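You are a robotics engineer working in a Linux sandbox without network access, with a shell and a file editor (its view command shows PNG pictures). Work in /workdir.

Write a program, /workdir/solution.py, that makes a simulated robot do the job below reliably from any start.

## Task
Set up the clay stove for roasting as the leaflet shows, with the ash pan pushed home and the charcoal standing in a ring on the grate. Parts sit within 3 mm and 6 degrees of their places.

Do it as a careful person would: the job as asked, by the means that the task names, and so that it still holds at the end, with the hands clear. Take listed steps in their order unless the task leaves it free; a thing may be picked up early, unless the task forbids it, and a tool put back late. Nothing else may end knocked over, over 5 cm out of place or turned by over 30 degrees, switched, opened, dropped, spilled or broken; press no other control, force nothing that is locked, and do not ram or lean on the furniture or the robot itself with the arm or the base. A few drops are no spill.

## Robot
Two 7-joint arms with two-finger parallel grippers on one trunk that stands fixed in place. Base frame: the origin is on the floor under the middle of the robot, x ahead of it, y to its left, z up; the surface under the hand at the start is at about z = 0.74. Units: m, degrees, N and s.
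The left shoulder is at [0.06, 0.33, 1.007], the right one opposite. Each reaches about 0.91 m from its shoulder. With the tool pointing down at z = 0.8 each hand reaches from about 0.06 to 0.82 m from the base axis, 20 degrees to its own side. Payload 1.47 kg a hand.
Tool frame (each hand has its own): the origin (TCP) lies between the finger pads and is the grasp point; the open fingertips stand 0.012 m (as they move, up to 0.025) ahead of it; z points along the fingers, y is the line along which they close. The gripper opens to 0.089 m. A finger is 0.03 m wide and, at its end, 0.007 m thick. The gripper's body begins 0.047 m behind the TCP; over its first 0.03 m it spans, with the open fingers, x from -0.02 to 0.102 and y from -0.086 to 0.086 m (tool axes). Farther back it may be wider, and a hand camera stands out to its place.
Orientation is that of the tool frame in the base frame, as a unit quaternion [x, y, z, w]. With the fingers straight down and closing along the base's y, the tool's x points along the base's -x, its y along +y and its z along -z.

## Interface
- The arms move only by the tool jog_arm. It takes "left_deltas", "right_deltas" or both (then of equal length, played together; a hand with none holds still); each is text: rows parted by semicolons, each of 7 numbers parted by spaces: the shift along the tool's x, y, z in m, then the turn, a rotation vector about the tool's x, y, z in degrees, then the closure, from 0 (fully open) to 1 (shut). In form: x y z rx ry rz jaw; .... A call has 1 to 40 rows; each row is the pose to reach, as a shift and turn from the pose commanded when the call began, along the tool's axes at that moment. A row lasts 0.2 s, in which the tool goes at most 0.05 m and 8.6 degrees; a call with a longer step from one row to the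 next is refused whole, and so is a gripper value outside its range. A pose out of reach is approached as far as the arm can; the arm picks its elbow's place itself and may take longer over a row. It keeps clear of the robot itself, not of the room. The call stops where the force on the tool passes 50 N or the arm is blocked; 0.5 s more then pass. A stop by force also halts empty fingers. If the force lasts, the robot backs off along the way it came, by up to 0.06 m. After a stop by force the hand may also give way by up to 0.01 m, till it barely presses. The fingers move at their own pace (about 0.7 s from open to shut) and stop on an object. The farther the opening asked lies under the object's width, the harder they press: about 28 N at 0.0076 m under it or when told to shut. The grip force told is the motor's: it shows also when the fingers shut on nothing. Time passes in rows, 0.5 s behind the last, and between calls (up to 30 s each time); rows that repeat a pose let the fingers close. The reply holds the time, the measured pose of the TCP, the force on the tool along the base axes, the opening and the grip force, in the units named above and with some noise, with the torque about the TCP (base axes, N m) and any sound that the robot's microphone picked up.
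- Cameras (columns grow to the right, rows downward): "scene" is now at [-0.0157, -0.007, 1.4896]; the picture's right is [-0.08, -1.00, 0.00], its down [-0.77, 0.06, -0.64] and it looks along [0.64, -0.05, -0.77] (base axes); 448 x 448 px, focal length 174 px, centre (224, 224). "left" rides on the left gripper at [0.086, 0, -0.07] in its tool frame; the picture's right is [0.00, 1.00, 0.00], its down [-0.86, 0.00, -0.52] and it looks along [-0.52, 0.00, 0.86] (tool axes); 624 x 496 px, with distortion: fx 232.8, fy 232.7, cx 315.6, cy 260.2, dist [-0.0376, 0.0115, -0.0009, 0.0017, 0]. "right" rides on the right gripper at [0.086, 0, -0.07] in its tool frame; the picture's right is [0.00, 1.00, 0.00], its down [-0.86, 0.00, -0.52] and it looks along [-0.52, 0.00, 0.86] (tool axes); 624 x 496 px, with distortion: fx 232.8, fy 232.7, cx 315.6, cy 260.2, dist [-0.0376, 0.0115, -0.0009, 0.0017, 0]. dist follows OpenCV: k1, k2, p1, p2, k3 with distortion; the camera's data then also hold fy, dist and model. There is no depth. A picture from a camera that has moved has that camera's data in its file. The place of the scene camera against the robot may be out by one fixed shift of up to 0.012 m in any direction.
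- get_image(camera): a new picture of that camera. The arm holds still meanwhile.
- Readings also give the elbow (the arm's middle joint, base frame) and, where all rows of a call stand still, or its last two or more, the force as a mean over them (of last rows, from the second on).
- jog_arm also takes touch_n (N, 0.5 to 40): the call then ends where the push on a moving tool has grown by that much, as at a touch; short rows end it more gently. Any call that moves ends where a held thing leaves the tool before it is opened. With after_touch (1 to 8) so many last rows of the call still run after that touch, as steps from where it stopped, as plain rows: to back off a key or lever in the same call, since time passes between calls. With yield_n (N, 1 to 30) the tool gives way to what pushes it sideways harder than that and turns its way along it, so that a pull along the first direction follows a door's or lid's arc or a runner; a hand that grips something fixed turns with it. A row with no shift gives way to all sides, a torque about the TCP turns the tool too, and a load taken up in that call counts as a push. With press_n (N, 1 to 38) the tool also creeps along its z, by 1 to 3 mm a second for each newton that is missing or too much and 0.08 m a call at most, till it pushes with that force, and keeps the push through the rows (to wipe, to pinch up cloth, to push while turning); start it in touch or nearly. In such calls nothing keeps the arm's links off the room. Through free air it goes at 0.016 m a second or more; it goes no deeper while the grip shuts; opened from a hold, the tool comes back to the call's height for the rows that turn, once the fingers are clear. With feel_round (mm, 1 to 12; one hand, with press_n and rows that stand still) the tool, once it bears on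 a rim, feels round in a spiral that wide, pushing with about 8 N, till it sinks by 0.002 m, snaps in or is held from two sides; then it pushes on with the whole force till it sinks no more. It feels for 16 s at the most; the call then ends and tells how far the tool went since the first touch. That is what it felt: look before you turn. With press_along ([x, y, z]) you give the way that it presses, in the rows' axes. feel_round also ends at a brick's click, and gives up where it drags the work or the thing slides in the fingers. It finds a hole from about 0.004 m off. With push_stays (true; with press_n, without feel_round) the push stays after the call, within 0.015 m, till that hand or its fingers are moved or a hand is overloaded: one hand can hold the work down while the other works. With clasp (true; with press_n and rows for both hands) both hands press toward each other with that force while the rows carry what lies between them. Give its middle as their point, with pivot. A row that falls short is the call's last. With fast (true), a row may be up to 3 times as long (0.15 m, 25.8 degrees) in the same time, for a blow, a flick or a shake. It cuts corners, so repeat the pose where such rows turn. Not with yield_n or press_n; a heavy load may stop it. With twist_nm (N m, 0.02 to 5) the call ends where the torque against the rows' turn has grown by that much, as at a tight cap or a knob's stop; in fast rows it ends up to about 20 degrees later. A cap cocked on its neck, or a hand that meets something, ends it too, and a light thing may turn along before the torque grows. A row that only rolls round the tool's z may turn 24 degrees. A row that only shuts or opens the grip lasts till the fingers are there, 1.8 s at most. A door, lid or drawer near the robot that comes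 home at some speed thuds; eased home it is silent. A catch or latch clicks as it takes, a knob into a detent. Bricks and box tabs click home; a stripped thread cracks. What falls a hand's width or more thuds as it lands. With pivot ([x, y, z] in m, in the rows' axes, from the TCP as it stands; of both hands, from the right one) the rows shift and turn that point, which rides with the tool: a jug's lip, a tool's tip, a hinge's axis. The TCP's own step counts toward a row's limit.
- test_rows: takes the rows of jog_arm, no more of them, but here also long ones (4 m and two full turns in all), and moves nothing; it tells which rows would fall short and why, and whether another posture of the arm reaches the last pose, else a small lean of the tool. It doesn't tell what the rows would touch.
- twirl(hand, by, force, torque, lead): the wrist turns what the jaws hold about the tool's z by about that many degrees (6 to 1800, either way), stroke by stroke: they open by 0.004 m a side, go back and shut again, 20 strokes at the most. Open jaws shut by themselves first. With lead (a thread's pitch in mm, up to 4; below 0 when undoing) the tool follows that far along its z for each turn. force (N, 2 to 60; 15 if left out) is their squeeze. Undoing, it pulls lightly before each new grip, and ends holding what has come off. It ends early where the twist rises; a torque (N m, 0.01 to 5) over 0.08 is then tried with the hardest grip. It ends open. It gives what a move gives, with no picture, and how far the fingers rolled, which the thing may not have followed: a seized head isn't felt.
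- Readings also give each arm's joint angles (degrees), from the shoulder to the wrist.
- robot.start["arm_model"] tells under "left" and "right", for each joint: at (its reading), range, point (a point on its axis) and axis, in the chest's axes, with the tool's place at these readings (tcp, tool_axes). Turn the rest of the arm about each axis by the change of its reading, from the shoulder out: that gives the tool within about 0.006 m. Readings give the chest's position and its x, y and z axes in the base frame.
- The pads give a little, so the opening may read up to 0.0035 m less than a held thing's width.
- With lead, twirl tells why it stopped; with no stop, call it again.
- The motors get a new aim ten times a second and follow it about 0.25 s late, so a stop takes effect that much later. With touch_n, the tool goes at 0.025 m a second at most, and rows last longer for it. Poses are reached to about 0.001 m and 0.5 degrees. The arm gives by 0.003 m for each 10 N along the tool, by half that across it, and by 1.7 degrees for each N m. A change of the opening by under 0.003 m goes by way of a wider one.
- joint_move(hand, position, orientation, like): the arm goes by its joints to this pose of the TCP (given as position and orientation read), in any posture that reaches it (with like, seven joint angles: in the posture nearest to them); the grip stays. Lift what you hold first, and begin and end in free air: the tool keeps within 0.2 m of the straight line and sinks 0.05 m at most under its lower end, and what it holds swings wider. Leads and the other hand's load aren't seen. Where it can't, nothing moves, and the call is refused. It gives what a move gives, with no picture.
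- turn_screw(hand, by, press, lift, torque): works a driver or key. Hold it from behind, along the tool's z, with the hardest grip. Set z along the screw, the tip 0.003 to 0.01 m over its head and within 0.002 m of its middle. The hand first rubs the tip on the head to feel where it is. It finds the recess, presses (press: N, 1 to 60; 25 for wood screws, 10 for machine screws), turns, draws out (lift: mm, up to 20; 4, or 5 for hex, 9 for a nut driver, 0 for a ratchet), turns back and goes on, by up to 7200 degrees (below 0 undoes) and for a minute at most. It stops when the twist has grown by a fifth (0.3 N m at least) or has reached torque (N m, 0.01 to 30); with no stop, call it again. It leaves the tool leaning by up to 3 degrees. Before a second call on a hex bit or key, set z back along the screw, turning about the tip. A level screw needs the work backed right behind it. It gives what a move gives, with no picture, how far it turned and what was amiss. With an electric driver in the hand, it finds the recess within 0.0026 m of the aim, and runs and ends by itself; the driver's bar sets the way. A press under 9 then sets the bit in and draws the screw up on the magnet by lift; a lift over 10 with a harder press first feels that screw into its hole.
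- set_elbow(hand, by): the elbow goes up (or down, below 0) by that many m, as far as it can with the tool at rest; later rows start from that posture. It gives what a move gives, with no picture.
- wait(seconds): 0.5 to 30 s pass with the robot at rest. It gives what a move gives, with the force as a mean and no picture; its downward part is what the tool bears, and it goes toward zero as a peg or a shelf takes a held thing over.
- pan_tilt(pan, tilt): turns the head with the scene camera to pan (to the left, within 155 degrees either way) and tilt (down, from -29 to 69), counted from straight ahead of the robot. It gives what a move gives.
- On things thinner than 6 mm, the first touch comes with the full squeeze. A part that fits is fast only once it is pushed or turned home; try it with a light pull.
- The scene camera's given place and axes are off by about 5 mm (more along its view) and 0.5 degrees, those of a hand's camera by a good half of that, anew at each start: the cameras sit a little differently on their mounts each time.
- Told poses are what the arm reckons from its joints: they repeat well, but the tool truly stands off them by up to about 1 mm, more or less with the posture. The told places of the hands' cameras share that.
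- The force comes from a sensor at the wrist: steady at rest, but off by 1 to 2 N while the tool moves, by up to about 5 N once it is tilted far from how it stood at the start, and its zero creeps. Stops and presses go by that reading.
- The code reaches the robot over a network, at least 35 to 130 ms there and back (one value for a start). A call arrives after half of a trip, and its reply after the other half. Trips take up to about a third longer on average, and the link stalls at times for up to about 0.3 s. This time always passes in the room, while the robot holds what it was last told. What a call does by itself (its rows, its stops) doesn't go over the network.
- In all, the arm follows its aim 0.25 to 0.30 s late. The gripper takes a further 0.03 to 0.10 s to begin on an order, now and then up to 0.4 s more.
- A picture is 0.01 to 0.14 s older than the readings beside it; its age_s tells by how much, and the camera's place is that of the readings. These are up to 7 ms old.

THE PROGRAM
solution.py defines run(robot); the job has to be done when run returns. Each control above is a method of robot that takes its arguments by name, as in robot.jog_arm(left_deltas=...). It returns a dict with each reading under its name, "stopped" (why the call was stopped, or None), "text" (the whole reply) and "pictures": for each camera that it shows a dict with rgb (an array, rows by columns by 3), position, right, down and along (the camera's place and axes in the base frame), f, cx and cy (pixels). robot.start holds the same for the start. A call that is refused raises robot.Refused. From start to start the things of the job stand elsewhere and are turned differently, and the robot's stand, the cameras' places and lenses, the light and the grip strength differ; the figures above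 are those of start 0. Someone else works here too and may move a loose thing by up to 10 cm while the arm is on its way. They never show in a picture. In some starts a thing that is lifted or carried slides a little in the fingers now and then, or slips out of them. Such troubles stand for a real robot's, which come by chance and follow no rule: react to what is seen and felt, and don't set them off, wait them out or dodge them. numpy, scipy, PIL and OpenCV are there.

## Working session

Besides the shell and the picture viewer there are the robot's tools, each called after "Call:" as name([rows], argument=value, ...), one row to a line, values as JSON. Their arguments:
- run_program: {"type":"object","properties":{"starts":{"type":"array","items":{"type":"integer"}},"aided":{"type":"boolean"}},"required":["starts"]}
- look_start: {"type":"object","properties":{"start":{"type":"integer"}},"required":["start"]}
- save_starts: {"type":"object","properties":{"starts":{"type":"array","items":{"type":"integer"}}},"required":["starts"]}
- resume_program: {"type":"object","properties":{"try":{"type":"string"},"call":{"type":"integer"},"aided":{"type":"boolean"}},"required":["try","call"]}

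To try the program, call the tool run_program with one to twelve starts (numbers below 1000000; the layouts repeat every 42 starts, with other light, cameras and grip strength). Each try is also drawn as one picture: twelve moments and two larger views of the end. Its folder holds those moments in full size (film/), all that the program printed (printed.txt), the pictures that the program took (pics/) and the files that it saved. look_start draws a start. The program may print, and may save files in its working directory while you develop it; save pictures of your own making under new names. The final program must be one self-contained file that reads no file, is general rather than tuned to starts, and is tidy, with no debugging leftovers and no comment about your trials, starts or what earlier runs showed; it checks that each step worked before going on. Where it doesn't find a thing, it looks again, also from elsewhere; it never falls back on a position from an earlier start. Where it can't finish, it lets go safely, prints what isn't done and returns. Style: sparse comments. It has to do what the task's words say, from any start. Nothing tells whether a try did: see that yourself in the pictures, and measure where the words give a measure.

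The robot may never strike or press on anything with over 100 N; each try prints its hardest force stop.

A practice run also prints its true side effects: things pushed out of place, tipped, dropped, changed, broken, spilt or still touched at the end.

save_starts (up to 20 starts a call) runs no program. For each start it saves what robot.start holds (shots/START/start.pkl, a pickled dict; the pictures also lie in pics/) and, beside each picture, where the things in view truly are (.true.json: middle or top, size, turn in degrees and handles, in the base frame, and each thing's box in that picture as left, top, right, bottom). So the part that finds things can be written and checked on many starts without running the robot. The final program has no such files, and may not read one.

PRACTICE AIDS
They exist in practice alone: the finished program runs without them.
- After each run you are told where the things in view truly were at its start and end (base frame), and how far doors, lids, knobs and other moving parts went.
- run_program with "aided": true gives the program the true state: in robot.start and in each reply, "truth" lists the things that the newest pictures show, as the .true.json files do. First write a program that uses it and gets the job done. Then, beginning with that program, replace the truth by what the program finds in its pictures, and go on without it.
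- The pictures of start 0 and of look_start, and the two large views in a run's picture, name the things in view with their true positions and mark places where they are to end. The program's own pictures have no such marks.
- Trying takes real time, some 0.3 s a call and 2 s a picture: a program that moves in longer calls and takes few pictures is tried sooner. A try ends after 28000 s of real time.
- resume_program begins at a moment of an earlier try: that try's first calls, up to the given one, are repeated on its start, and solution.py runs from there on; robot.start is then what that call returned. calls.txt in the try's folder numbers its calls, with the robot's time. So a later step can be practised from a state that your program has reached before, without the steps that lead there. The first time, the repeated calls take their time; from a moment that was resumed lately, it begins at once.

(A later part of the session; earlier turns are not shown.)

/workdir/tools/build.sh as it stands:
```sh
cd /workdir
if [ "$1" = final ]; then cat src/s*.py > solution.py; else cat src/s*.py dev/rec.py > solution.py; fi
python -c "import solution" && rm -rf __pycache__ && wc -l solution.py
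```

```bash
cd /workdir && cat src/s5_plan.py
```

```text
# ---------------------------------------------------------------- planning

@dataclass(frozen=True, eq=False)
class Seat:
    """Where a part belongs, in the stove's frame, whose -y points out of the ash door."""
    kind: Kind
    pose: np.ndarray


@dataclass(frozen=True, eq=False)
class Grip:
    """A pose of the tool in a thing's frame, and the thing's width there."""
    pose: np.ndarray
    width: float
    cost: float


Hold = namedtuple('Hold', 'cost arm grip')
Move = namedtuple('Move', 'cost arm grip thing goal seat')

SEATS = ([Seat(PAN, upright((0, -0.049, 0.014))), Seat(GRATE, upright((0, 0, 0.075)))] +
         [Seat(BRIQUETTE, upright(0.041 * heading(angle) + 0.088 * UP, angle)) for angle in range(0, 360, 60)] +
         [Seat(REST, upright((*pin, 0.150))) for pin in PINS] + [Seat(GRILL, upright((0, 0, 0.174)))])
PAN_ENTRY = frame((0, -0.148, 0.004))
PAN_LIFT = frame((0, 0, 0.004))
PITCHES = (0, 15, -15, 30, -30, 42, -42, 52, -52)
HOVER = 0.05
SPARE = 0.016
PLAY = 0.007
ROOM = np.array([[0.5, 0, 0.5, 0, 3, 0, TABLE], [0, -0.33, 0, 0.33, 0.06, 0, 2]] + [[0.06, y, 0.06, y, 0.09, 0, 2] for y in (-0.33, 0.33)])


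def pinches(centre, low, width, yaws, pitches=PITCHES, ahead=0.0085, cost=0.0):
    """Grips on the upright line through centre, with the lowest corner of the fingers at low."""
    grips = []
    for yaw, pitch in itertools.product(yaws, pitches):
        z = low + ahead * math.cos(math.radians(pitch)) + 0.015 * abs(math.sin(math.radians(pitch)))
        pose = tool_pose((*centre[:2], z), yaw, pitch) @ frame((0, 0, ahead - fingertip(width)))
        grips.append(Grip(pose, width, cost + (pitch / 25) ** 2))
    return grips


PUSHING = pinches(HANDLE.mean(0), 0.005, 0.017, [90], [28, 38], cost=-1.2)
GRIPS = {
    STOVE: [grip for angle in range(0, 360, 30) if angle % 120 != 90
            for grip in pinches(0.088 * heading(angle), 0.130, 0.024, (angle + 90, angle - 90), PITCHES[:5])],
    PAN: (PUSHING + pinches(HANDLE.mean(0), 0.005, 0.017, (90, -90), cost=0.5) + pinches((0, 0.02), 0.005, 0.055, (90, -90)) +
          pinches((0, 0.0875), 0.008, 0.003, (0, 180), PITCHES[:5], cost=3)),
    GRATE: pinches((0, 0), 0.017, 0.018, range(0, 360, 20)),
    BRIQUETTE: pinches((0, 0), 0.0365, 0.031, range(30, 360, 60)),
    REST: pinches((0, 0), 0.008, 0.024, range(0, 360, 20)),
    GRILL: pinches((0, 0), 0.008, 0.008, (0, 180))}
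TIPPING = {BRIQUETTE: pinches((0, 0), 0.028, 0.035, (0, 180), (35, -35, 45, -45, 55, -55), ahead=0.001, cost=-2),
           REST: pinches((0, 0), 0.003, 0.024, (0, 180), (45, -45), ahead=-0.0025, cost=-2)}
END_OVER_END = frame((0, 0, 0.055), np.diag([1.0, -1.0, -1.0]))


@lru_cache(maxsize=None)
def hand_points(width):
    points = []
    for index, (front, back) in enumerate(hand_parts(width)):
        pitch = 0.008 if index < 6 else 0.02
        sides = (front[1] - front[0], front[3] - front[0], back[0] - front[0])
        for u, v, w in itertools.product(*(np.linspace(0, 1, 2 + int(np.linalg.norm(side) / pitch)) for side in sides)):
            if {u, v, w} & {0, 1}:
                corners = front + w * (back - front)
                points.append(corners[0] + u * (corners[1] - corners[0]) + v * (corners[3] - corners[0]))
    return np.array(points)


def arm_points(arm, pose, opening):
    """Points on the hand, and on the lower half of the wrist and forearm."""
    posture = arm.posture(pose)
    spine = posture.wrist - np.arange(-0.03, 0.1, 0.04)[:, None] * posture.forearm
    shell = np.vstack([at_height(polygon(0.05, 6), -0.025), -0.055 * UP])
    return np.vstack([carried(pose, hand_points(round(opening, 3))), (spine[:, None] + shell).reshape(-1, 3)])


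def beside(places, bulks):
    """How far each place, given as a complex number, lies beside each bulk."""
    offset = places[:, None] - bulks[:, :2] @ (1, 1j)
    along = (bulks[:, 2:4] - bulks[:, :2]) @ (1, 1j)
    share = np.clip((offset * np.conj(along)).real / (np.abs(along) ** 2 + 1e-12), 0, 1)
    return np.abs(np.abs(offset - share * along) - bulks[:, 5]) - bulks[:, 4]


def gaps(points, bulks):
    """For each bulk, how far the points stay beside it or, counting double, above it."""
    places = points[:, :2] @ (1, 1j)
    middle = places.mean(keepdims=True)
    result = np.maximum(beside(middle, bulks)[0] - np.abs(places - middle).max(), 2 * (points[:, 2].min() - bulks[:, 6]))
    near = result < 0.05
    result[near] = np.maximum(beside(places, bulks[near]), 2 * (points[:, 2:] - bulks[near, 6])).min(0)
    return result


def strain(arm, pose):
    """A cost for poses near the arm's limits, infinite beyond them."""
    posture = arm.posture(pose, 0.642)
    if posture is None or abs(posture.joints[6]) > 165:
        return math.inf
    return ((max(0, posture.stretch - 0.57) / 0.05) ** 2 + max(0, 0.26 - posture.stretch) / 0.04 +
            max(0, abs(posture.joints[6]) - 120) / 30 + max(0, posture.joints[0] - 40) / 20)


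def hover_over(kind, pose, seat):
    """How high a part is held over its place for a last look: clear of the stove, if it goes there."""
    return HOVER if seat is None or kind is PAN else max(0.04, TABLE + 0.178 - pose[2, 3])


def opening_for(grip, thing):
    """Room to spare for taking a thing, except for one that stands in the stove."""
    return grip.width + (PLAY if thing.kind is BRIQUETTE and thing.place[2] > TABLE + 0.07 else SPARE)


class Scene:
    """The obstacles to a hand that moves one thing."""

    def __init__(self, things):
        self.bulks = np.vstack([ROOM] + [thing.bulks() for thing in things])
        self.known = {}

    def visit(self, arm, grip, thing, taking, seat=None):
        """The cost of taking the thing from its pose, or of leaving it there; infinite if that is not possible."""
        pose = thing.pose @ grip.pose
        key = (arm.name, taking, grip.width, (np.round(pose, 4) + 0.0).tobytes())
            self.known[key] = self.reckon(arm, grip, thing, pose, taking, seat)

    def reckon(self, arm, grip, thing, pose, taking, seat):
        cost = strain(arm, pose)
        opening = opening_for(grip, thing) if taking else grip.width + PLAY
        stations = cost < math.inf and arm.way_up(pose, hover_over(thing.kind, thing.pose, seat))
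        if not stations or strain(arm, stations[-1]) == math.inf:
            return math.inf
        gap = gaps(arm_points(arm, pose, opening), self.bulks).min()
        for station in stations:
            if gap > 0.002 and (station is stations[0] or apart(station[:3, 3], pose[:3, 3]) > 0):
                points = arm_points(arm, station, opening)
                if thing.kind is not STOVE:
                    points = np.vstack([points, thing.solids()[0] + station[:3, 3] - pose[:3, 3]])
                gap = min(gap, gaps(points, self.bulks).min() - 0.002)
        return cost + max(0, 0.012 - gap) / 0.006 if gap > 0.002 else math.inf


def channel(arm, grip, stove_pose):
    """The cost of pushing the pan in with this grip, and the points that hand and pan sweep meanwhile."""
    home = stove_pose @ SEATS[0].pose
    pans = [blend(home @ PAN_ENTRY, home @ PAN_LIFT, share) for share in np.linspace(0, 1, 6)]
    cost = max(strain(arm, pan @ grip.pose) for pan in pans)
    if cost == math.inf or not all(arm.way_up(pan @ grip.pose, HOVER) for pan in (pans[0], pans[-1])):
        return math.inf, None
    if np.ptp([arm.posture(pan @ grip.pose).joints[6] for pan in pans]) > 90:
        return math.inf, None
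    points = [np.vstack([arm_points(arm, pan @ grip.pose, grip.width + PLAY), *Thing(PAN, pan).solids()]) for pan in pans]
    return cost, np.vstack(points)


class World:
    """What stands where, and what to move next."""

    def __init__(self, arms):
        self.arms = arms
        self.stove, self.fixtures, self.loose, self.seated = None, [], [], []
        self.failures = Counter()

    def vacant(self):
        return [seat for seat in SEATS if seat not in self.seated]

    def sitting(self, seat):
        return Thing(seat.kind, self.stove.pose @ seat.pose)

    def things(self, *without):
        things = [self.stove, *self.fixtures, *self.loose, *map(self.sitting, self.seated)]
        return [thing for thing in things if thing not in without]

    def floor(self, place):
        return floor_at(place, [thing for thing in self.fixtures if thing.kind is TRAY])

    def bare_pins(self):
        return [seat.pose[:2, 3] for seat in self.vacant() if seat.kind is REST]

    def in_door(self, thing):
        return thing.kind is PAN and apart(carried(thing.pose, np.array([0, 0.089, 0])), self.stove.place) < 0.08

    def leans(self, thing):
        """Whether a thing lies, or stands partly on something else."""
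        if thing.lying or thing.kind not in TIPPING or thing.place[2] > TRAY_RIM:
            return thing.lying
        bulks = np.vstack([other.bulks() for other in self.things(thing, self.stove) if other.kind not in TIPPING])
        bulks = bulks[(bulks[:, 6] > TRAY_FLOOR + 0.002) & (bulks[:, 6] < TRAY_RIM + 0.01)]
        return len(bulks) > 0 and beside(thing.place[None, :2] @ (1, 1j), bulks).min() < thing.kind.bulks[0][6] - 0.003

    def holds(self, thing, grips, ignoring=()):
        scene = Scene(self.things(thing, *ignoring, self.stove if self.in_door(thing) else None))
        holds = [Hold(grip.cost + self.failures[arm, grip] + scene.visit(arm, grip, thing, True), arm, grip)
                 for arm in self.arms for grip in grips]
        return sorted((hold for hold in holds if hold.cost < math.inf), key=lambda hold: hold.cost)

    def finishes(self, scene, arm, grip, kind):
        """The ways to seat a thing that is held like this, as cost, goal and seat."""
        if kind is PAN:
            cost, points = channel(arm, grip, self.stove.pose) if grip in PUSHING else (math.inf, None)
            others = [thing for thing in self.things(self.stove) if thing.kind is not PAN]
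            if cost < math.inf and gaps(points, Scene(others).bulks).min() > 0.003:
                yield cost, self.sitting(SEATS[0]).pose, SEATS[0]
            return
        for seat in self.vacant():
            for turn in np.arange(0, 360, kind.period) if seat.kind is kind else ():
                goal = self.sitting(seat).pose @ upright((0, 0, 0), turn)
                cost = scene.visit(arm, grip, Thing(kind, goal), False, seat)
                if cost < math.inf:
                    yield cost, goal, seat

    def direct(self, thing, limit):
        """The best move of a thing straight to a seat that costs less than limit."""
        scene, best = Scene(self.things(thing)), None
        for cost, arm, grip in self.holds(thing, GRIPS[thing.kind]) if not self.leans(thing) else ():
            if cost >= limit:
                break
            for extra, goal, seat in self.finishes(scene, arm, grip, thing.kind):
                if cost + extra < limit:
                    limit, best = cost + extra, Move(cost + extra, arm, grip, thing, goal, seat)
        return best

    def spots(self, thing, keep_clear):
        """Free poses among the things on the table with their costs, the roomiest and nearest first."""
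        sides = [other.place[1] for other in self.things(thing)]
        places = np.array(list(itertools.product(np.arange(0.28, 0.71, 0.025), np.arange(min(sides), max(sides), 0.025))))
        bulks = np.vstack([other.bulks() for other in self.things(thing)] + keep_clear)
        bulks = bulks[bulks[:, 6] > TRAY_FLOOR + 0.002]
        bulks[:, 4] += np.clip((bulks[:, 6] - TRAY_RIM) * 0.3, 0, 0.04)
        shape = Thing(thing.kind, np.eye(4)).bulks()
        track = np.vstack([np.linspace(row[:2], row[2:4], 5) for row in shape]) @ (1, 1j)
        spots = []
        for yaw in range(0, 360, 30):
            if yaw == 0 or thing.kind is PAN:
                points = places @ (1, 1j) + track[:, None] * np.exp(1j * math.radians(yaw))
                rooms = np.min([beside(row, bulks).min(1) - radius for row, radius in zip(points, np.repeat(shape[:, 4], 5))], 0)
            costs = np.maximum(0, 0.05 - rooms) / 0.02 + np.linalg.norm(places - thing.place[:2], axis=1) / 0.4
            spots += [(cost, *place, yaw) for cost, place in zip(costs[rooms > 0.012], places[rooms > 0.012])]
        return sorted(spots)

    def relay(self, thing, keep_clear=None):
        """The best move to a free place: one from which a seat can be reached, or one out of keep_clear."""
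        kind, scene = thing.kind, Scene(self.things(thing))
        starts = [(thing, hold) for hold in self.holds(thing, GRIPS[kind])]
        if thing.lying:
            ends = [thing] + ([Thing(kind, thing.pose @ END_OVER_END)] if kind is BRIQUETTE else [])
            starts = [(end, hold) for end in ends for hold in self.holds(end, TIPPING.get(kind, []))]
        starts = sorted(starts, key=lambda start: start[1].cost)
        starts = [start for arm in self.arms for start in [start for start in starts if start[1].arm is arm][:3]]
        finishers = [Hold(grip.cost, arm, grip) for arm in self.arms for grip in GRIPS[kind] if kind is PAN or grip.cost < 0.5]
        if starts and keep_clear is None:
            finishers = [Hold(cost + self.failures[arm, grip] + min(way[0] for way in ways), arm, grip) for cost, arm, grip in finishers
                         for ways in [list(self.finishes(scene, arm, grip, kind))] if ways]
        finishers = sorted(finishers, key=lambda hold: hold.cost)
        best, limit = None, math.inf
        least = min((hold.cost for _, hold in starts), default=math.inf) + min((hold.cost for hold in finishers), default=math.inf)
        for place_cost, x, y, yaw in self.spots(thing, keep_clear or []) if least < math.inf else ():
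            if least + place_cost > limit - 1:
                break
            there = Thing(kind, upright((x, y, self.floor((x, y))), yaw))
            cost, start, hold = min(((hold.cost + scene.visit(hold.arm, hold.grip, there, False), start, hold) for start, hold in starts),
                                    key=lambda option: option[0])
            for onward, arm, grip in finishers:
                if place_cost + cost + onward >= limit - 0.3:
                    break
                total = place_cost + cost + onward + scene.visit(arm, grip, there, True)
                if total < limit:
                    limit, best = total, Move(total, hold.arm, hold.grip, start, there.pose, None)
        return best

    def unblock(self, thing):
        """A move that takes a small neighbour out of the way of a grip."""
        small = [other for other in self.loose if other.kind in TIPPING and other is not thing]
        for _, arm, grip in self.holds(thing, TIPPING.get(thing.kind, []) if thing.lying else GRIPS[thing.kind], small)[:5]:
            points = arm_points(arm, thing.pose @ grip.pose, opening_for(grip, thing))
            for other in small:
                if gaps(points, other.bulks()).min() < 0.006:
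                    if move := self.relay(other, [np.array([[*thing.place[:2], *points.mean(0)[:2], 0.12, 0, TRAY_RIM]])]):
                        return move
        return None

    def elbow_room(self, thing):
        """For some good grips on a thing, where hand and wrist are lower than the stove's top."""
        others = [other for other in self.loose if other.kind in TIPPING] + [self.stove]
        clouds = [arm_points(arm, thing.pose @ grip.pose, opening_for(grip, thing))
                  for _, arm, grip in self.holds(thing, GRIPS[thing.kind], others)[:30]]
        return [points[points[:, 2] < TABLE + 0.17, :2] @ (1, 1j) for points in clouds]

    def stove_choices(self):
        """Poses for the stove, by the trouble of dragging it there and of fetching things to it."""
        stove, choices = self.stove, []
        for place in [stove.place[:2]] + list(itertools.product(np.arange(0.38, 0.68, 0.015), np.arange(-0.3, 0.45, 0.015))):
            way = apart(place, stove.place)
            for turn in range(-180, 180, 10):
                stays = way == 0 and turn == 0
                serving = [arm for arm in self.arms if apart(arm.shoulder, place) < (0.622 if stays else 0.605)]
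                if serving and way < 0.35:
                    relays = sum(all(apart(arm.shoulder, thing.place) > 0.76 for arm in serving) for thing in self.loose)
                    choices.append((0.03 * relays + (0 if stays else 0.06 + way + 0.0007 * abs(turn)), tuple(place), turn, stays))
        return sorted(choices)

    def stove_goal(self, stuck):
        """Where the stove should stand, the things that are in the way of that, and the room to keep clear."""
        stove, best, limit = self.stove, None, math.inf
        others = self.things(stove)
        bulks = [ROOM[1:]] + [thing.bulks() for thing in others]
        owners = np.repeat(np.array([None] + others), [len(rows) for rows in bulks])
        bulks = np.vstack(bulks)
        low = bulks[:, 6] < TRAY_RIM + 0.002
        dragged, rooms = {}, {thing: self.elbow_room(thing) for thing in self.loose}
        for cost, place, turn, stays in self.stove_choices():
            if cost >= limit:
                break
            if place not in dragged:
                track = np.linspace(stove.place[:2], place, 12)
                distances = beside(track @ (1, 1j), bulks)
                dragged[place] = set(owners[distances.min(0) < np.minimum(distances[0] - 0.002, np.where(low, 0.088, 0.12))])
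                needed = 0.105 if place == tuple(stove.place[:2]) else 0.12
                dragged[place] |= {thing for thing, clouds in rooms.items()
                                   if clouds and all(np.abs(cloud - complex(*place)).min() < needed for cloud in clouds)}
            if cost + 0.04 * len(dragged[place]) >= limit or not dragged[place] <= set(self.loose) - stuck:
                continue
            pose = upright((*place, TABLE), stove.yaw + turn)
            for arm, grip in itertools.product(self.arms, PUSHING):
                effort, points = channel(arm, grip, pose)
                if effort > (2.5 if stays else 1.5):
                    continue
                margin = 0.004 if stays else np.where(low, 0.004, 0.018)
                blockers = dragged[place] | {thing for thing in owners[gaps(points, bulks) < margin] if not thing or thing.kind is not PAN}
                total = cost + 0.02 * (effort + grip.cost) + sum(0.04 if thing and thing.kind in TIPPING else 0.1 for thing in blockers)
                if total < limit and blockers <= set(self.loose) - stuck:
                    limit, best = total, (None if stays else pose, blockers, pose)
        return best

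    def drag(self, goal):
        """The best grip for sliding the stove to goal, or at least a part of the way."""
        stove = self.stove
        scene, holds = Scene(self.things(stove)), self.holds(stove, GRIPS[STOVE])
        for share in (1, 0.7, 0.45, 0.25):
            moves = []
            end = blend(stove.pose, goal, share)
            for cost, arm, grip in holds:
                poses = [blend(stove.pose, end, part) @ grip.pose for part in np.linspace(0, 1.1, 12)]
                effort = max(strain(arm, pose) for pose in poses)
                if effort < math.inf and np.abs(np.diff([arm.posture(pose).joints[6] for pose in poses])).max() < 60:
                    gap = min(gaps(arm_points(arm, pose, 0.03), scene.bulks).min() for pose in poses[::2])
                    if gap > 0.01:
                        moves.append(Move(cost + effort + scene.visit(arm, grip, Thing(STOVE, end), True), arm, grip, stove, end, None))
            best = min(moves, key=lambda move: move.cost, default=None)
            if best and best.cost < math.inf:
                return best
        return None

    def make_room(self):
        """The next move towards a stove that both the hands and the pan can get at, or None if it stands well."""
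        stuck = set()
        while choice := self.stove_goal(stuck):
            goal, blockers, pose = choice
            door = carried(pose, np.array([[0, 0, 0], [0, -0.42, 0]]))
            keep_clear = [np.array([[*door[0, :2], *door[1, :2], 0.055, 0, 0.77], [*pose[:2, 3], *self.stove.place[:2], 0.11, 0, 0.89]])]
            for thing in blockers:
                if move := self.relay(thing, keep_clear):
                    return move
            if not blockers:
                return None if goal is None else self.drag(goal)
            stuck |= blockers
        return None

    def next_move(self):
        kind = self.vacant()[0].kind
        things = sorted((thing for thing in self.loose if thing.kind is kind), key=lambda thing: apart(thing.place, self.stove.place))
        if any(map(self.in_door, things)):
            return self.direct(things[0], math.inf)
        if kind is PAN and (move := self.make_room()):
            return move
        for thing in things:
            if move := self.direct(thing, 4):
                return move
        for thing in things:
            relay = self.relay(thing)
            if move := self.direct(thing, relay.cost + 1.5 if relay else math.inf) or relay:
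                return move
        return next(filter(None, map(self.unblock, things)), None)
```

```bash
cd /workdir && cat src/s2_view.py src/s3_things.py
```

```text
# ---------------------------------------------------------------- pictures and edges

DARK, LIGHT, CLAY, PLAIN, EITHER, COAL = range(6)


def camera_pose(picture):
    axes = np.array([picture[key] for key in ('right', 'down', 'along')]).T
    return frame(picture['position'], Rotation.from_matrix(axes).as_matrix())


class View:
    """One picture of a hand camera, with the pose and opening of the hand that took it."""

    def __init__(self, picture, tool, width, mount):
        self.rgb = picture['rgb']
        self.told = camera_pose(picture)
        self.focal = np.array([picture['f'], picture.get('fy', picture['f'])])
        self.centre = np.array([picture['cx'], picture['cy']])
        self.dist = picture.get('dist', np.zeros(5))
        self.tool, self.width = tool, width
        self.remount(mount)

    def remount(self, mount):
        self.pose = self.told @ mount
        self.eye = self.pose[:3, 3]
        self.__dict__.pop('free', None)

    def project(self, points):
        local = (points - self.eye) @ self.pose[:3, :3]
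        depth = np.maximum(local[..., 2], 0.5 * np.hypot(local[..., 0], local[..., 1]) + 1e-9)
        x, y = local[..., 0] / depth, local[..., 1] / depth
        k1, k2, p1, p2, k3 = self.dist
        r2 = x * x + y * y
        gain = 1 + r2 * (k1 + r2 * (k2 + r2 * k3))
        u = x * gain + 2 * p1 * x * y + p2 * (r2 + 2 * x * x)
        v = y * gain + p1 * (r2 + 2 * y * y) + 2 * p2 * x * y
        return np.stack([u, v], -1) * self.focal + self.centre

    def cover(self, bodies, grow=3):
        """Mask of the pixels that show any of these convex bodies."""
        mask = np.zeros(self.rgb.shape[:2], np.uint8)
        for corners in bodies:
            cv2.fillConvexPoly(mask, cv2.convexHull(np.round(self.project(corners)).astype(np.int32)), 1)
        return cv2.dilate(mask, np.ones((2 * grow + 1,) * 2, np.uint8))

    @cached_property
    def free(self):
        bodies = [carried(self.tool, np.vstack(part)) for part in hand_parts(round(self.width, 4))[:14]]
        mask = 1 - self.cover(bodies)
        mask[:3] = mask[-3:] = mask[:, :3] = mask[:, -3:] = 0
        return mask

    @cached_property
    def colours(self):
        """Brightness, redness and greyness, with the camera's colour cast taken out."""
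        rgb = self.rgb.astype(np.float32)
        some = rgb[::4, ::4].reshape(-1, 3)
        level = some.mean(1)
        grey = some[(level > 45) & (level < 235) & (some[:, 0] < 1.35 * some[:, 2])]
        if len(grey) > 100:
            rgb /= np.median(grey / grey.mean(1, keepdims=True), 0)
        red, blue = rgb[..., 0], rgb[..., 2]
        return np.dstack([rgb.mean(2), red - blue, blue - 0.45 * red])

    @cached_property
    def grain(self):
        rough = cv2.GaussianBlur(self.colours, (0, 0), 0.7) - cv2.GaussianBlur(self.colours, (0, 0), 2.0)
        return 1.5 * np.median(np.abs(rough[::3, ::3]), (0, 1)) + 0.3

    @staticmethod
    def read(image, pixels, smooth=True):
        pixels = pixels.astype(np.float32)
        return cv2.remap(image, pixels[..., 0], pixels[..., 1], cv2.INTER_LINEAR if smooth else cv2.INTER_NEAREST)


def lines(starts, ends, outward, cue):
    """Straight edges as rows of start, end, direction to the outside and what the inside looks like."""
    starts = np.atleast_2d(starts)
    return np.c_[starts, np.atleast_2d(ends), np.broadcast_to(outward, starts.shape), np.full(len(starts), cue)]


def loop(outline, z, cue):
    starts = at_height(outline, z)
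    ends = np.roll(starts, -1, 0)
    return lines(starts, ends, np.cross(ends - starts, UP), cue)


def prism(outline, z0, z1, eye, cue, crease=None):
    """The outline of a prism as seen from eye and, with crease, the near edges of its top."""
    low, high = loop(outline, z0, cue), loop(outline, z1, cue)
    facing = np.einsum('ij,ij->i', eye - low[:, :3], low[:, 6:9]) > 0
    middle = np.r_[outline.mean(0), (z0 + z1) / 2]
    sides = facing != np.roll(facing, 1)
    edges = np.vstack([high[facing != (eye[2] > z1)], low[facing != (eye[2] < z0)],
                       lines(low[sides, :3], high[sides, :3], UP, cue)])
    edges[:, 6:9] = (edges[:, :3] + edges[:, 3:6]) / 2 - middle
    if crease is None or eye[2] < z1:
        return edges
    high[:, 9] = crease
    return np.vstack([edges, high[facing]])


def spread(view, edges, pose, spacing):
    """Points along the edges, with their pixels and the outward normals in the picture."""
    length = np.linalg.norm(view.project(carried(pose, edges[:, 3:6])) - view.project(carried(pose, edges[:, :3])), axis=1)
    marks = np.arange(spacing / 2, length.sum(), spacing)
    which = np.searchsorted(np.cumsum(length), marks)
    edges = edges[which]
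    along = edges[:, 3:6] - edges[:, :3]
    points = edges[:, 3:6] - along * ((np.cumsum(length)[which] - marks) / length[which])[:, None]
    pixels, ahead, outside = (view.project(carried(pose, points + step)) for step in (0, 0.01 * along, 0.001 * edges[:, 6:9]))
    normals = (ahead - pixels)[:, ::-1] * (1, -1)
    normals /= np.linalg.norm(normals, axis=1, keepdims=True) + 1e-12
    normals *= np.where(np.sum(normals * (outside - pixels), 1) < 0, -1, 1)[:, None]
    return points, pixels, normals, edges[:, 9].astype(int)


def find_edges(view, edges, pose, reach, mask):
    """For points on the model's edges: the nearest clear edge in the picture, across the edge."""
    points, pixels, normals, cues = spread(view, edges, pose, 2.5)
    if len(points):
        seen = view.read(mask, pixels[:, None], False)[:, 0] > 0
        points, pixels, normals, cues = points[seen], pixels[seen], normals[seen], cues[seen]
    if not len(points):
        return points, pixels, normals, np.zeros(0)
    offsets = np.arange(-reach - 1.5, reach + 1.51, 0.5)
    across = pixels[:, None] + normals[:, None] * offsets[:, None]
    sideways = (normals[:, ::-1] * (1, -1))[:, None]
    colours = sum(view.read(view.colours, across + step * sideways) for step in (-1, 0, 1)) / 3
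    rows = np.arange(len(points))
    channel = np.array([0, 0, 1, 1, 0, 2])[cues]
    profile = colours[rows, :, channel]
    rise = profile[:, 4:] - profile[:, :-4]
    rise = np.where((cues == EITHER)[:, None], np.abs(rise), rise * np.array([1, -1, -1, 1, 1, -1])[cues, None])
    strength = rise / (view.grain[channel][:, None] + 0.012 * colours[:, 2:-2, 0])
    peak = (rise[:, 1:-1] >= rise[:, :-2]) & (rise[:, 1:-1] > rise[:, 2:])
    merit = np.sqrt(np.maximum(strength[:, 1:-1], 0)) * peak * np.exp(-0.7 * (offsets[3:-3] / reach) ** 2)
    best = merit.argmax(1) + 1
    before, top, after = (rise[rows, best + k] for k in (-1, 0, 1))
    offset = offsets[2:-2][best] + np.clip(0.25 * (after - before) / (2 * top - before - after + 1e-6), -0.25, 0.25)
    weight = np.clip((strength[rows, best] - 1.2) / 4, 0, 1) * peak[rows, best - 1]
    return points, pixels + normals * offset[:, None], normals, weight


def fit(views, model, place, leeway, reaches, masks=None):
    """Moves a model until its edges lie on those in the pictures.

    place(values, view) is the model's pose for a twist, whose six values may be about leeway in size.
    Returns the twist and the share of the visible edges that were found.
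    """
    leeway = np.array(leeway, float)
    loose = np.flatnonzero(leeway)
    values = np.zeros(6)
    masks = masks or [view.free for view in views]
    for reach in reaches:
        found = []
        for view, mask in zip(views, masks):
            pose = place(values, view)
            found.append(find_edges(view, model(carried(inverse(pose), view.eye)), pose, reach, mask))
        weight = np.concatenate([edges[3] for edges in found])
        if len(weight) < 12:
            return values, 0.0

        def misses(values):
            return np.concatenate([np.sum((view.project(carried(place(values, view), points)) - pixels) * normals, 1)
                                   for view, (points, pixels, normals, _) in zip(views, found)])

        miss = misses(values)
        slope = np.array([(misses(values + 1e-5 * np.eye(6)[k]) - miss) / 1e-5 for k in loose]).T
        prior = np.diag(1 / leeway[loose] ** 2)
        step = np.zeros(len(loose))
        for scale in np.geomspace(reach, max(0.5, reach / 5), 5):
            trust = weight / (1 + ((miss + slope @ step) / scale) ** 2) ** 2
            step = -np.linalg.solve(slope.T @ (slope * trust[:, None]) + prior,
                                    slope.T @ (trust * miss) + prior @ values[loose])
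        values[loose] += step
    return values, float(np.mean(np.minimum(2 * weight, 1) * (np.abs(miss + slope @ step) < 1.2)))


def finger_edges(width):
    half, tip = width / 2, fingertip(width)
    rows = np.array([[-15.3, 0.2, -34, -15.3, 0.2, -3, 0, -1, 0], [-12, 0.2, -0.7, 12, 0.2, -0.7, 0, -1, 1],
                     [15, 2.5, -1.8, 15, 5.5, -1.8, 0, 0, 1], [15.3, 6.9, -8, 15.3, 6.9, -3, 0, 1, 0],
                     [7.4, 13.8, -26, 7.4, 13.8, -12, 0, 1, 0]])
    starts, ends = rows[:, :3] / 1000 + (0, half, tip), rows[:, 3:6] / 1000 + (0, half, tip)
    return np.vstack([lines(starts * flip, ends * flip, rows[:, 6:] * flip, DARK) for flip in ((1, 1, 1), (1, -1, 1))])


def calibrate(views):
    """How the camera truly sits on its hand, from where the fingers show in its pictures."""
    everywhere = [np.ones(view.rgb.shape[:2], np.uint8) for view in views]
    edges = finger_edges(np.median([view.width for view in views]))
    mount = np.eye(4)
    for turn, reaches in ((0, (24, 16, 10, 6, 4)), (0.003, (4, 2.5, 2))):
        for view in views:
            view.remount(mount)
        values, share = fit(views, lambda eye: edges, lambda x, view: view.pose @ twist(x) @ inverse(view.pose) @ view.tool,
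                            (0.003, 0.003, 0.006, turn, turn, turn), reaches, everywhere)
        mount = mount @ inverse(twist(values))
    return mount, share


# ---------------------------------------------------------------- the things

@dataclass(frozen=True, eq=False)
class Kind:
    """A sort of thing, in a frame at the middle of its foot.

    period is the turn after which it looks the same, solids are its convex parts, and bulks are upright
    obstacles around it: rows of two ends on top, a radius and, for a ring wall, the ring's radius.
    """
    name: str
    period: float
    edges: Callable
    solids: list
    bulks: list


@dataclass(eq=False)
class Thing:
    kind: Kind
    pose: np.ndarray

    @property
    def place(self):
        return self.pose[:3, 3]

    @property
    def yaw(self):
        return yaw_of(self.pose)

    @property
    def lying(self):
        return tilt_of(self.pose) > 50

    def solids(self):
        return [carried(self.pose, solid) for solid in self.kind.solids]

    def middle(self):
        return self.solids()[0].mean(0)

    def bulks(self):
        rows = np.array(self.kind.bulks, float)
        a, b = carried(self.pose, rows[:, :3]), carried(self.pose, rows[:, 3:6])
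        top = np.maximum(a[:, 2], b[:, 2]) + (rows[:, 6] + rows[:, 7]) * math.sin(math.radians(tilt_of(self.pose)))
        return np.c_[a[:, :2], b[:, :2], rows[:, 6:], top]


def block(outline, z0, z1):
    return np.vstack([at_height(outline, z0), at_height(outline, z1)])


def post(radius, top, centre=(0, 0), ring=0.0):
    return (*centre, top, *centre, top, radius, ring)


def bar(start, end, radius, top):
    return (*start, top, *end, top, radius, 0)


PINS = polygon(0.0875, 3, 90)
HEXAGON = polygon(0.0178, 6, 30)
BORE = loop(polygon(0.0039, 12), 0.0547, DARK)
HANDLE = rectangle(-0.0085, 0.0085, -0.0882, -0.0648)
PAN_MOUTH = loop(rectangle(-0.0251, 0.0251, -0.0281, 0.0862), 0.0254, DARK)
GRATE_HOLES = np.vstack([loop(polygon(0.0033, 8, 0, hole), 0.0128, DARK)
                         for hole in np.vstack([polygon(0.024, 6), polygon(0.0468, 12)])])
GRILL_RING = np.vstack([loop(polygon(0.0981, 48), 0.0026, EITHER), loop(polygon(0.079, 48), 0.002, EITHER)])
TRAY_OUTLINE = rectangle(-0.128, 0.128, -0.168, 0.168)
BOARD = np.array([[-0.208, -0.075, 0.002], [0.208, -0.075, 0.002], [0.208, 0.075, 0.265], [-0.208, 0.075, 0.265]])


def stove_edges(eye, pins=PINS):
    return np.vstack([loop(polygon(0.0776, 60), 0.1498, DARK), prism(polygon(0.0984, 60), 0.1325, 0.148, eye, CLAY)] +
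                     [prism(polygon(0.0037, 8, 0, pin), 0.150, 0.159, eye, PLAIN) for pin in pins])


def pan_edges(eye):
    return np.vstack([PAN_MOUTH, handle_edges(eye)])


def grate_edges(eye):
    return np.vstack([prism(polygon(0.0636, 48), 0.004, 0.013, eye, CLAY), GRATE_HOLES])


def briquette_edges(eye):
    outline = prism(HEXAGON, 0, 0.0547, eye, DARK)
    return np.vstack([outline, BORE]) if 0.08 < eye[2] < 0.2 else outline


def briquette_top(eye):
    return np.vstack([loop(HEXAGON, 0.0547, COAL), BORE])


def handle_edges(eye):
    return prism(HANDLE, 0.004, 0.0236, eye, CLAY)


def rest_edges(eye):
    return prism(polygon(0.0118, 20), 0, 0.0233, eye, CLAY)


def grill_edges(eye):
    rows = [GRILL_RING]
    for y in np.arange(-4, 5) * 0.017:
        x = math.sqrt(0.074 ** 2 - y ** 2)
        rows += [lines((-x, y + side * 0.0018, 0.003), (x, y + side * 0.0018, 0.003), (0, side, 0), EITHER) for side in (1, -1)]
    return np.vstack(rows)


def tray_edges(eye):
    return loop(TRAY_OUTLINE, 0.0134, DARK)


def leaflet_edges(eye):
    ends = np.roll(BOARD, -1, 0)
    return lines(BOARD, ends, (BOARD + ends) / 2 - BOARD.mean(0), EITHER)


STOVE = Kind('stove', 360, stove_edges,
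             [np.vstack([at_height(polygon(0.075, 24), 0), block(polygon(0.0995, 24), 0.13, 0.15)])],
             [post(0.011, 0.150, ring=0.088), post(0.077, 0.075)] + [post(0.004, 0.162, pin) for pin in PINS])
PAN = Kind('ash pan', 360, pan_edges, [block(rectangle(-0.028, 0.028, -0.031, 0.089), 0, 0.026), block(HANDLE, 0.004, 0.024)],
           [bar((x, -0.022), (x, 0.08), 0.0105, 0.026) for x in (-0.018, 0, 0.018)] + [bar((0, -0.082), (0, -0.03), 0.01, 0.024)])
GRATE = Kind('grate', 60, grate_edges, [block(polygon(0.064, 24), 0, 0.013), block(polygon(0.009, 8), 0.013, 0.034)],
             [post(0.064, 0.013), post(0.009, 0.034)])
BRIQUETTE = Kind('briquette', 60, briquette_edges, [block(HEXAGON, 0, 0.055)], [(0, 0, 0, 0, 0, 0.055, 0.0175, 0)])
REST = Kind('pot rest', 20, rest_edges, [block(polygon(0.0123, 12), 0, 0.024)], [(0, 0, 0, 0, 0, 0.024, 0.0125, 0)])
GRILL = Kind('grill', 180, grill_edges, [block(polygon(0.098, 24), 0, 0.004), block(rectangle(-0.016, 0.016, -0.004, 0.004), 0, 0.028)],
             [post(0.098, 0.004), bar((-0.013, 0), (0.013, 0), 0.005, 0.028)])
TRAY = Kind('tray', 180, tray_edges, [block(TRAY_OUTLINE, 0, 0.014)],
            [bar(a, b, 0.005, 0.014) for a, b in zip(0.975 * TRAY_OUTLINE, 0.975 * np.roll(TRAY_OUTLINE, 1, 0))] +
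            [bar((x, -0.125), (x, 0.125), 0.042, 0.005) for x in (-0.08, -0.027, 0.027, 0.08)])
LEAFLET = Kind('leaflet', 360, leaflet_edges, [np.vstack([BOARD, at_height(BOARD[2:, :2], 0)])],
               [bar((-0.21, y), (0.21, y), 0.015, 0.265 * (y + 0.09) / 0.15) for y in np.arange(-0.07, 0.075, 0.02)])


def nudged(pose, values):
    """The pose after a twist along the base's axes, about its own origin."""
    return frame(pose[:3, 3] + values[:3], twist(values)[:3, :3] @ pose[:3, :3])


def refit(thing, views, leeway, reaches, screens=(), edges=None):
    """The thing where these pictures show it, and how well it fits; screens are things that hide parts of them."""
    masks = [view.free & (1 - view.cover([solid for screen in screens for solid in screen.solids()])) for view in views]
    values, share = fit(views, edges or thing.kind.edges, lambda x, view: nudged(thing.pose, x), leeway, reaches, masks)
    return Thing(thing.kind, nudged(thing.pose, values)), share
```

```bash
cd /workdir && cat src/s4_survey.py; bash tools/build.sh; ls runs | tail -5
```

```text
# ---------------------------------------------------------------- finding the things

LOOSE = (0.006, 0.006, 0, 0, 0, 0.2)
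SNUG = (0.002, 0.002, 0, 0, 0, 0.1)


def floor_at(place, trays):
    inside = any(np.all(np.abs(carried(inverse(tray.pose), np.r_[place[:2], 0])[:2]) < TRAY_OUTLINE[2]) for tray in trays)
    return TRAY_FLOOR if inside else TABLE


class Survey:
    """What several pictures agree on, laid out on a grid over the table."""

    STEP = 0.003
    GRID = np.stack(np.meshgrid(np.arange(0.1, 1.1, STEP), np.arange(-0.9, 0.9, STEP), indexing='ij'), -1)

    def __init__(self, views, trays=()):
        self.views, self.trays = views, list(trays)
        self.screens, self.fields, self.masks = [], {}, {view: view.free for view in views}

    def hide(self, thing):
        self.screens.append(thing)
        self.fields.clear()
        self.masks = {view: mask & (1 - view.cover(thing.solids())) for view, mask in self.masks.items()}

    def gather(self, z, reading):
        """The mean, over the pictures that see it, of a reading for each grid point at height z."""
        points = np.dstack([self.GRID, np.full(self.GRID.shape[:2], z)]).astype(np.float32)
        total, weights = 0, 0.3
        for view in self.views:
            pixels = view.project(points)
            seen = cv2.erode(view.read(self.masks[view], pixels, False), np.ones((3, 3), np.uint8))
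            weight = seen * np.minimum(1, 0.4 ** 3 / (np.sum((points - view.eye) ** 2, -1) + 1e-6) ** 1.5)
            total, weights = total + weight * reading(view, pixels), weights + weight
        return total / weights

    def clay(self, z):
        def reading(view, pixels):
            colours = view.read(view.colours, pixels)
            return np.clip((colours[..., 1] / (colours[..., 0] + 15) - 0.2) / 0.25, 0, 1)
        return self.gather(z, reading).astype(np.float32)

    def soot(self, z):
        def reading(view, pixels):
            light = cv2.GaussianBlur(view.colours[..., 0], (0, 0), 1.5)
            around = cv2.morphologyEx(light, cv2.MORPH_CLOSE, np.ones((51, 51), np.uint8))
            return view.read(np.clip((0.75 - light / (around + 5)) / 0.3, 0, 1), pixels)
        return self.gather(z, reading).astype(np.float32)

    def field(self, z):
        """Edges at height z, as complex numbers of twice their normal's angle."""
        def reading(view, pixels):
            light = view.read(np.log(cv2.GaussianBlur(view.colours[..., 0], (0, 0), 0.8) + 10), pixels)
            slope = cv2.Sobel(light, -1, 0, 1) + 1j * cv2.Sobel(light, -1, 1, 0)
            return slope ** 2 / (np.abs(slope) ** 2 + 0.1)
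        if z not in self.fields:
            self.fields[z] = ndimage.gaussian_filter(self.gather(z, reading), 0.8).astype(np.complex64)
        return self.fields[z]

    def cell(self, places):
        index = np.round((np.asarray(places)[..., :2] - self.GRID[0, 0]) / self.STEP).astype(int)
        return index[..., 0] * self.GRID.shape[1] + index[..., 1]

    def support(self, edges, z, places, yaws):
        """How well level edges at height z are borne out, for each yaw and place."""
        lengths = np.linalg.norm(edges[:, 3:5] - edges[:, :2], axis=1)
        marks = np.linspace(0, lengths.sum(), 61)[1:] - lengths.sum() / 120
        which = np.searchsorted(np.cumsum(lengths), marks)
        along = (edges[which, 3:5] - edges[which, :2]) @ (1, 1j) / lengths[which]
        points = edges[which, 3:5] @ (1, 1j) - along * (np.cumsum(lengths)[which] - marks)
        field, cells, scores = self.field(z).ravel(), self.cell(places), []
        for turn in np.exp(1j * np.radians(yaws)):
            steps = self.cell(self.GRID[0, 0] + np.c_[(points * turn).real, (points * turn).imag])
            scores.append((field.take(cells[:, None] + steps, mode='clip') @ -np.conj(along * turn) ** 2).real / len(steps))
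        return np.array(scores)

    def spots(self, layer, inner, outer, count):
        """Where a layer is high between the radii of inner and low between those of outer."""
        reach = np.arange(-round(outer[1] / self.STEP), round(outer[1] / self.STEP) + 1) * self.STEP
        radius = np.hypot(*np.meshgrid(reach, reach))
        plus, minus = ((radius >= low) & (radius <= high) for low, high in (inner, outer))
        score = cv2.filter2D(layer, -1, plus / plus.sum() - minus / minus.sum())
        peaks = (score == ndimage.maximum_filter(score, 2 * round(inner[1] / self.STEP) + 3)) & (score > 0.15)
        return self.GRID[peaks][np.argsort(-score[peaks])[:count]]

    def nearest(self, place, count=4):
        """The pictures that show a place best."""
        around = place + at_height(polygon(0.02, 6), 0)
        merits = [view.read(self.masks[view], view.project(around)[None], False).mean() / np.linalg.norm(view.eye - place)
                  for view in self.views]
        return [self.views[k] for k in np.argsort(merits)[::-1][:count] if merits[k] > 0]

    def peaks(self, edges, z, yaws, count, gap):
        """The best places and yaws anywhere for level edges, at least gap apart."""
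        places = self.GRID[::2, ::2].reshape(-1, 2)
        scores = self.support(edges, z, places, yaws)
        best, found = scores.max(0), []
        for _ in range(count):
            k = best.argmax()
            found.append((places[k], yaws[scores[:, k].argmax()]))
            best[np.linalg.norm(places - places[k], axis=1) < gap] = -1
        return found

    def settle(self, kind, poses, leeway, reaches, **options):
        """The best fit among some guesses, with its share."""
        fits = [(Thing(kind, pose), 0.0) for pose in poses[:1]]
        for pose in poses:
            thing = Thing(kind, pose)
            views = self.nearest(thing.middle(), 4 if kind in (BRIQUETTE, REST) else 6)
            if views:
                fits.append(refit(thing, views, leeway, reaches, self.screens, **options))
        return max(fits, key=lambda fitted: fitted[1], default=(None, 0.0))

    def stove(self, yaw=0.0, pins=PINS):
        """The stove, its bare pins nearest to where they would be at this yaw."""
        guesses = [upright((*place, TABLE)) for place in self.spots(self.clay(TABLE + 0.15), (0.08, 0.097), (0.105, 0.125), 3)]
        stove, share = self.settle(STOVE, guesses, (0.01, 0.01, 0, 0, 0, 0), (10, 5, 3), edges=lambda eye: stove_edges(eye, []))
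        if share < 0.4:
            return None
        track = stove.place + at_height(polygon(0.0875, 360, yaw - 60), 0.152)
        total, weights = 0, 0.1
        for view in self.nearest(stove.place + 0.15 * UP, 6):
            pixels = view.project(track)[None]
            colours, seen = view.read(view.colours, pixels)[0], view.read(view.free, pixels, False)[0]
            red = colours[:, 1] / (colours[:, 0] + 15)
            total, weights = total + (ndimage.median_filter(red, 21, mode='wrap') - red) * seen, weights + seen
        dips = ndimage.gaussian_filter1d(total / weights, 1.5, mode='wrap')
        if len(pins):
            yaw += sum(np.roll(dips, -round(bearing(pin)))[:120] for pin in pins).argmax() - 60
        return self.settle(STOVE, [upright(stove.place, yaw)], (0.003, 0.003, 0, 0, 0, 0.03), (3, 2),
                           edges=lambda eye: stove_edges(eye, pins))[0]

    def leaflet(self):
        left, right = BOARD[0], BOARD[1]
        foot = lines([left, left, right], [right, left + (0, 0.07, 0), right + (0, 0.07, 0)], UP, EITHER)
        guesses = [upright((*place, TABLE), yaw) for place, yaw in self.peaks(foot, TABLE + 0.003, np.arange(-130, -49, 2.5), 20, 0.025)]
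        leaflet, share = self.settle(LEAFLET, guesses, (0.02, 0.02, 0, 0, 0, 0.03), (14, 7, 3))
        return leaflet if share > 0.4 else None

    def find_trays(self):
        guesses = self.peaks(tray_edges(None), TRAY_RIM - 0.002, np.arange(0, 180, 3), 2, 0.24)
        fits = [self.settle(TRAY, [upright((*place, TABLE), yaw)], (0.005, 0.005, 0, 0, 0, 0.03), (5, 3)) for place, yaw in guesses]
        self.trays = [tray for tray, share in fits if share > 0.2]
        return self.trays

    def standing(self, place, yaw=0.0):
        return upright((*place[:2], floor_at(place, self.trays)), yaw)

    def grate(self):
        guesses = [self.standing(place) for place in self.spots(self.clay(TRAY_RIM + 0.002), (0, 0.06), (0.07, 0.085), 3)]
        grate, share = self.settle(GRATE, guesses, (0.01, 0.01, 0, 0, 0, 0), (8, 4), edges=lambda eye: grate_edges(eye)[:-len(GRATE_HOLES)])
        if share < 0.4:
            return None, 0.0
        return self.settle(GRATE, [self.standing(grate.place, yaw) for yaw in range(0, 60, 6)], SNUG, (2.5, 2))

    def grill(self):
        guesses = self.peaks(grill_edges(None), TRAY_FLOOR + 0.003, np.arange(0, 180, 6), 12, 0.008)
        return self.settle(GRILL, [self.standing(place, yaw) for place, yaw in guesses], LOOSE, (4, 2.5, 2))

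    def pan(self):
        handle, yaws = np.r_[HANDLE.mean(0), 0], np.arange(0, 360, 4)
        guesses = []
        for place in self.spots(self.clay(TRAY_RIM + 0.003), (0, 0.009), (0.021, 0.03), 10):
            scores = self.support(PAN_MOUTH - np.r_[handle, handle, 0, 0, 0, 0], TRAY_FLOOR + 0.023, place[None], yaws)
            yaw = yaws[scores.argmax()]
            guesses.append(self.standing(place - carried(upright((0, 0, 0), yaw), handle)[:2], yaw))
        return self.settle(PAN, guesses, LOOSE, (5, 3, 2))

    def pieces(self, kind):
        """Briquettes or pot rests, standing or lying, with the best fits first."""
        if kind is BRIQUETTE:
            places = self.spots(self.soot(TABLE + 0.024), (0, 0.014), (0.034, 0.045), 16)
        else:
            places = self.spots(self.clay(TABLE + 0.015), (0, 0.009), (0.021, 0.03), 10)
        corner = kind.solids[0].max(0)
        fits = []
        for place in places:
            guesses = [self.standing(place, yaw) for yaw in np.arange(0, kind.period, 20)]
            thing, share = self.settle(kind, guesses, LOOSE, (6, 3, 2))
            if share < 0.85:
                down = frame((-corner[2] / 2, 0, corner[0]), spin((0, 1, 0), math.pi / 2))
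                guesses = [self.standing(place, yaw) @ down for yaw in range(0, 180, 30)]
                other, other_share = self.settle(kind, guesses, LOOSE, (6, 3, 2))
                if other_share > share + 0.05:
                    thing, share = other, other_share
            fits.append((thing, share))
        return sorted(fits, key=lambda fitted: -fitted[1])


def facing_door(stove, view):
    """The stove turned by the thirds that put the pan's rails where a view from above shows them, or None."""
    across, along = np.meshgrid(np.arange(-0.046, 0.0461, 0.001), np.arange(-0.032, 0.0321, 0.002))
    floor = np.dstack([across, along, np.full_like(across, 0.017)])
    poses, marks = [stove.pose @ upright((0, 0, 0), turn) for turn in (0, 120, 240)], []
    for pose in poses:
        profile = np.log(view.read(view.colours, view.project(carried(pose, floor)))[..., 0] + 8).mean(0)
        marks.append(np.abs(ndimage.gaussian_filter1d(profile, 1.2, order=2))[np.abs(np.abs(across[0]) - 0.0335) < 0.007].mean())
    return Thing(STOVE, poses[np.argmax(marks)]) if max(marks) > 1.8 * np.median(marks) else None
1611 solution.py
010_start68
010_start75
010_start80
010_start83
011_start0
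```

Call:
run_program(starts=[0], aided=true)

```text
start 0: the program ran to its end; ended at 760 s after 374 calls; force stops 0; side effects: none; picture: runs/012_start0/film.png
truly, at the start (base frame, m): clay stove middle [0.625, -0.083, 0.821], turned -90.0 degrees; ash pan middle [0.67, 0.133, 0.758], turned -93.0 degrees; clay grate middle [0.694, 0.26, 0.762], turned -93.0 degrees; charcoal briquette middle [0.612, 0.45, 0.767], turned 40.0 degrees; charcoal briquette middle [0.573, 0.318, 0.772], turned 68.0 degrees; charcoal briquette middle [0.778, 0.013, 0.767], turned -94.0 degrees; charcoal briquette middle [0.446, 0.376, 0.767], turned -178.0 degrees; charcoal briquette middle [0.541, 0.193, 0.772], turned 104.0 degrees; charcoal briquette middle [0.489, -0.078, 0.767], turned -168.0 degrees; pot rest middle [0.363, -0.346, 0.752], turned 41.0 degrees; pot rest middle [0.592, -0.253, 0.752], turned -171.0 degrees; pot rest middle [0.438, -0.311, 0.752], turned -159.0 degrees; round grill middle [0.635, -0.423, 0.759], turned 63.0 degrees; charcoal tray middle [0.604, 0.219, 0.747], turned -93.0 degrees
truly, at the end (base frame, m): clay stove middle [0.626, -0.083, 0.821], turned -90.0 degrees; ash pan middle [0.576, -0.081, 0.767], turned -90.0 degrees; charcoal briquette middle [0.662, -0.103, 0.854], turned 90.0 degrees; charcoal briquette middle [0.661, -0.062, 0.854], turned -30.0 degrees; charcoal briquette middle [0.625, -0.124, 0.854], turned 30.0 degrees; pot rest middle [0.713, -0.083, 0.902], turned -170.0 degrees; pot rest middle [0.581, -0.159, 0.902], turned -102.0 degrees; round grill middle [0.626, -0.082, 0.928], turned -90.0 degrees
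Looking again, as the left hand cannot reach there.
Looking again, as the fingers missed the briquette.
The stove is set up.
```

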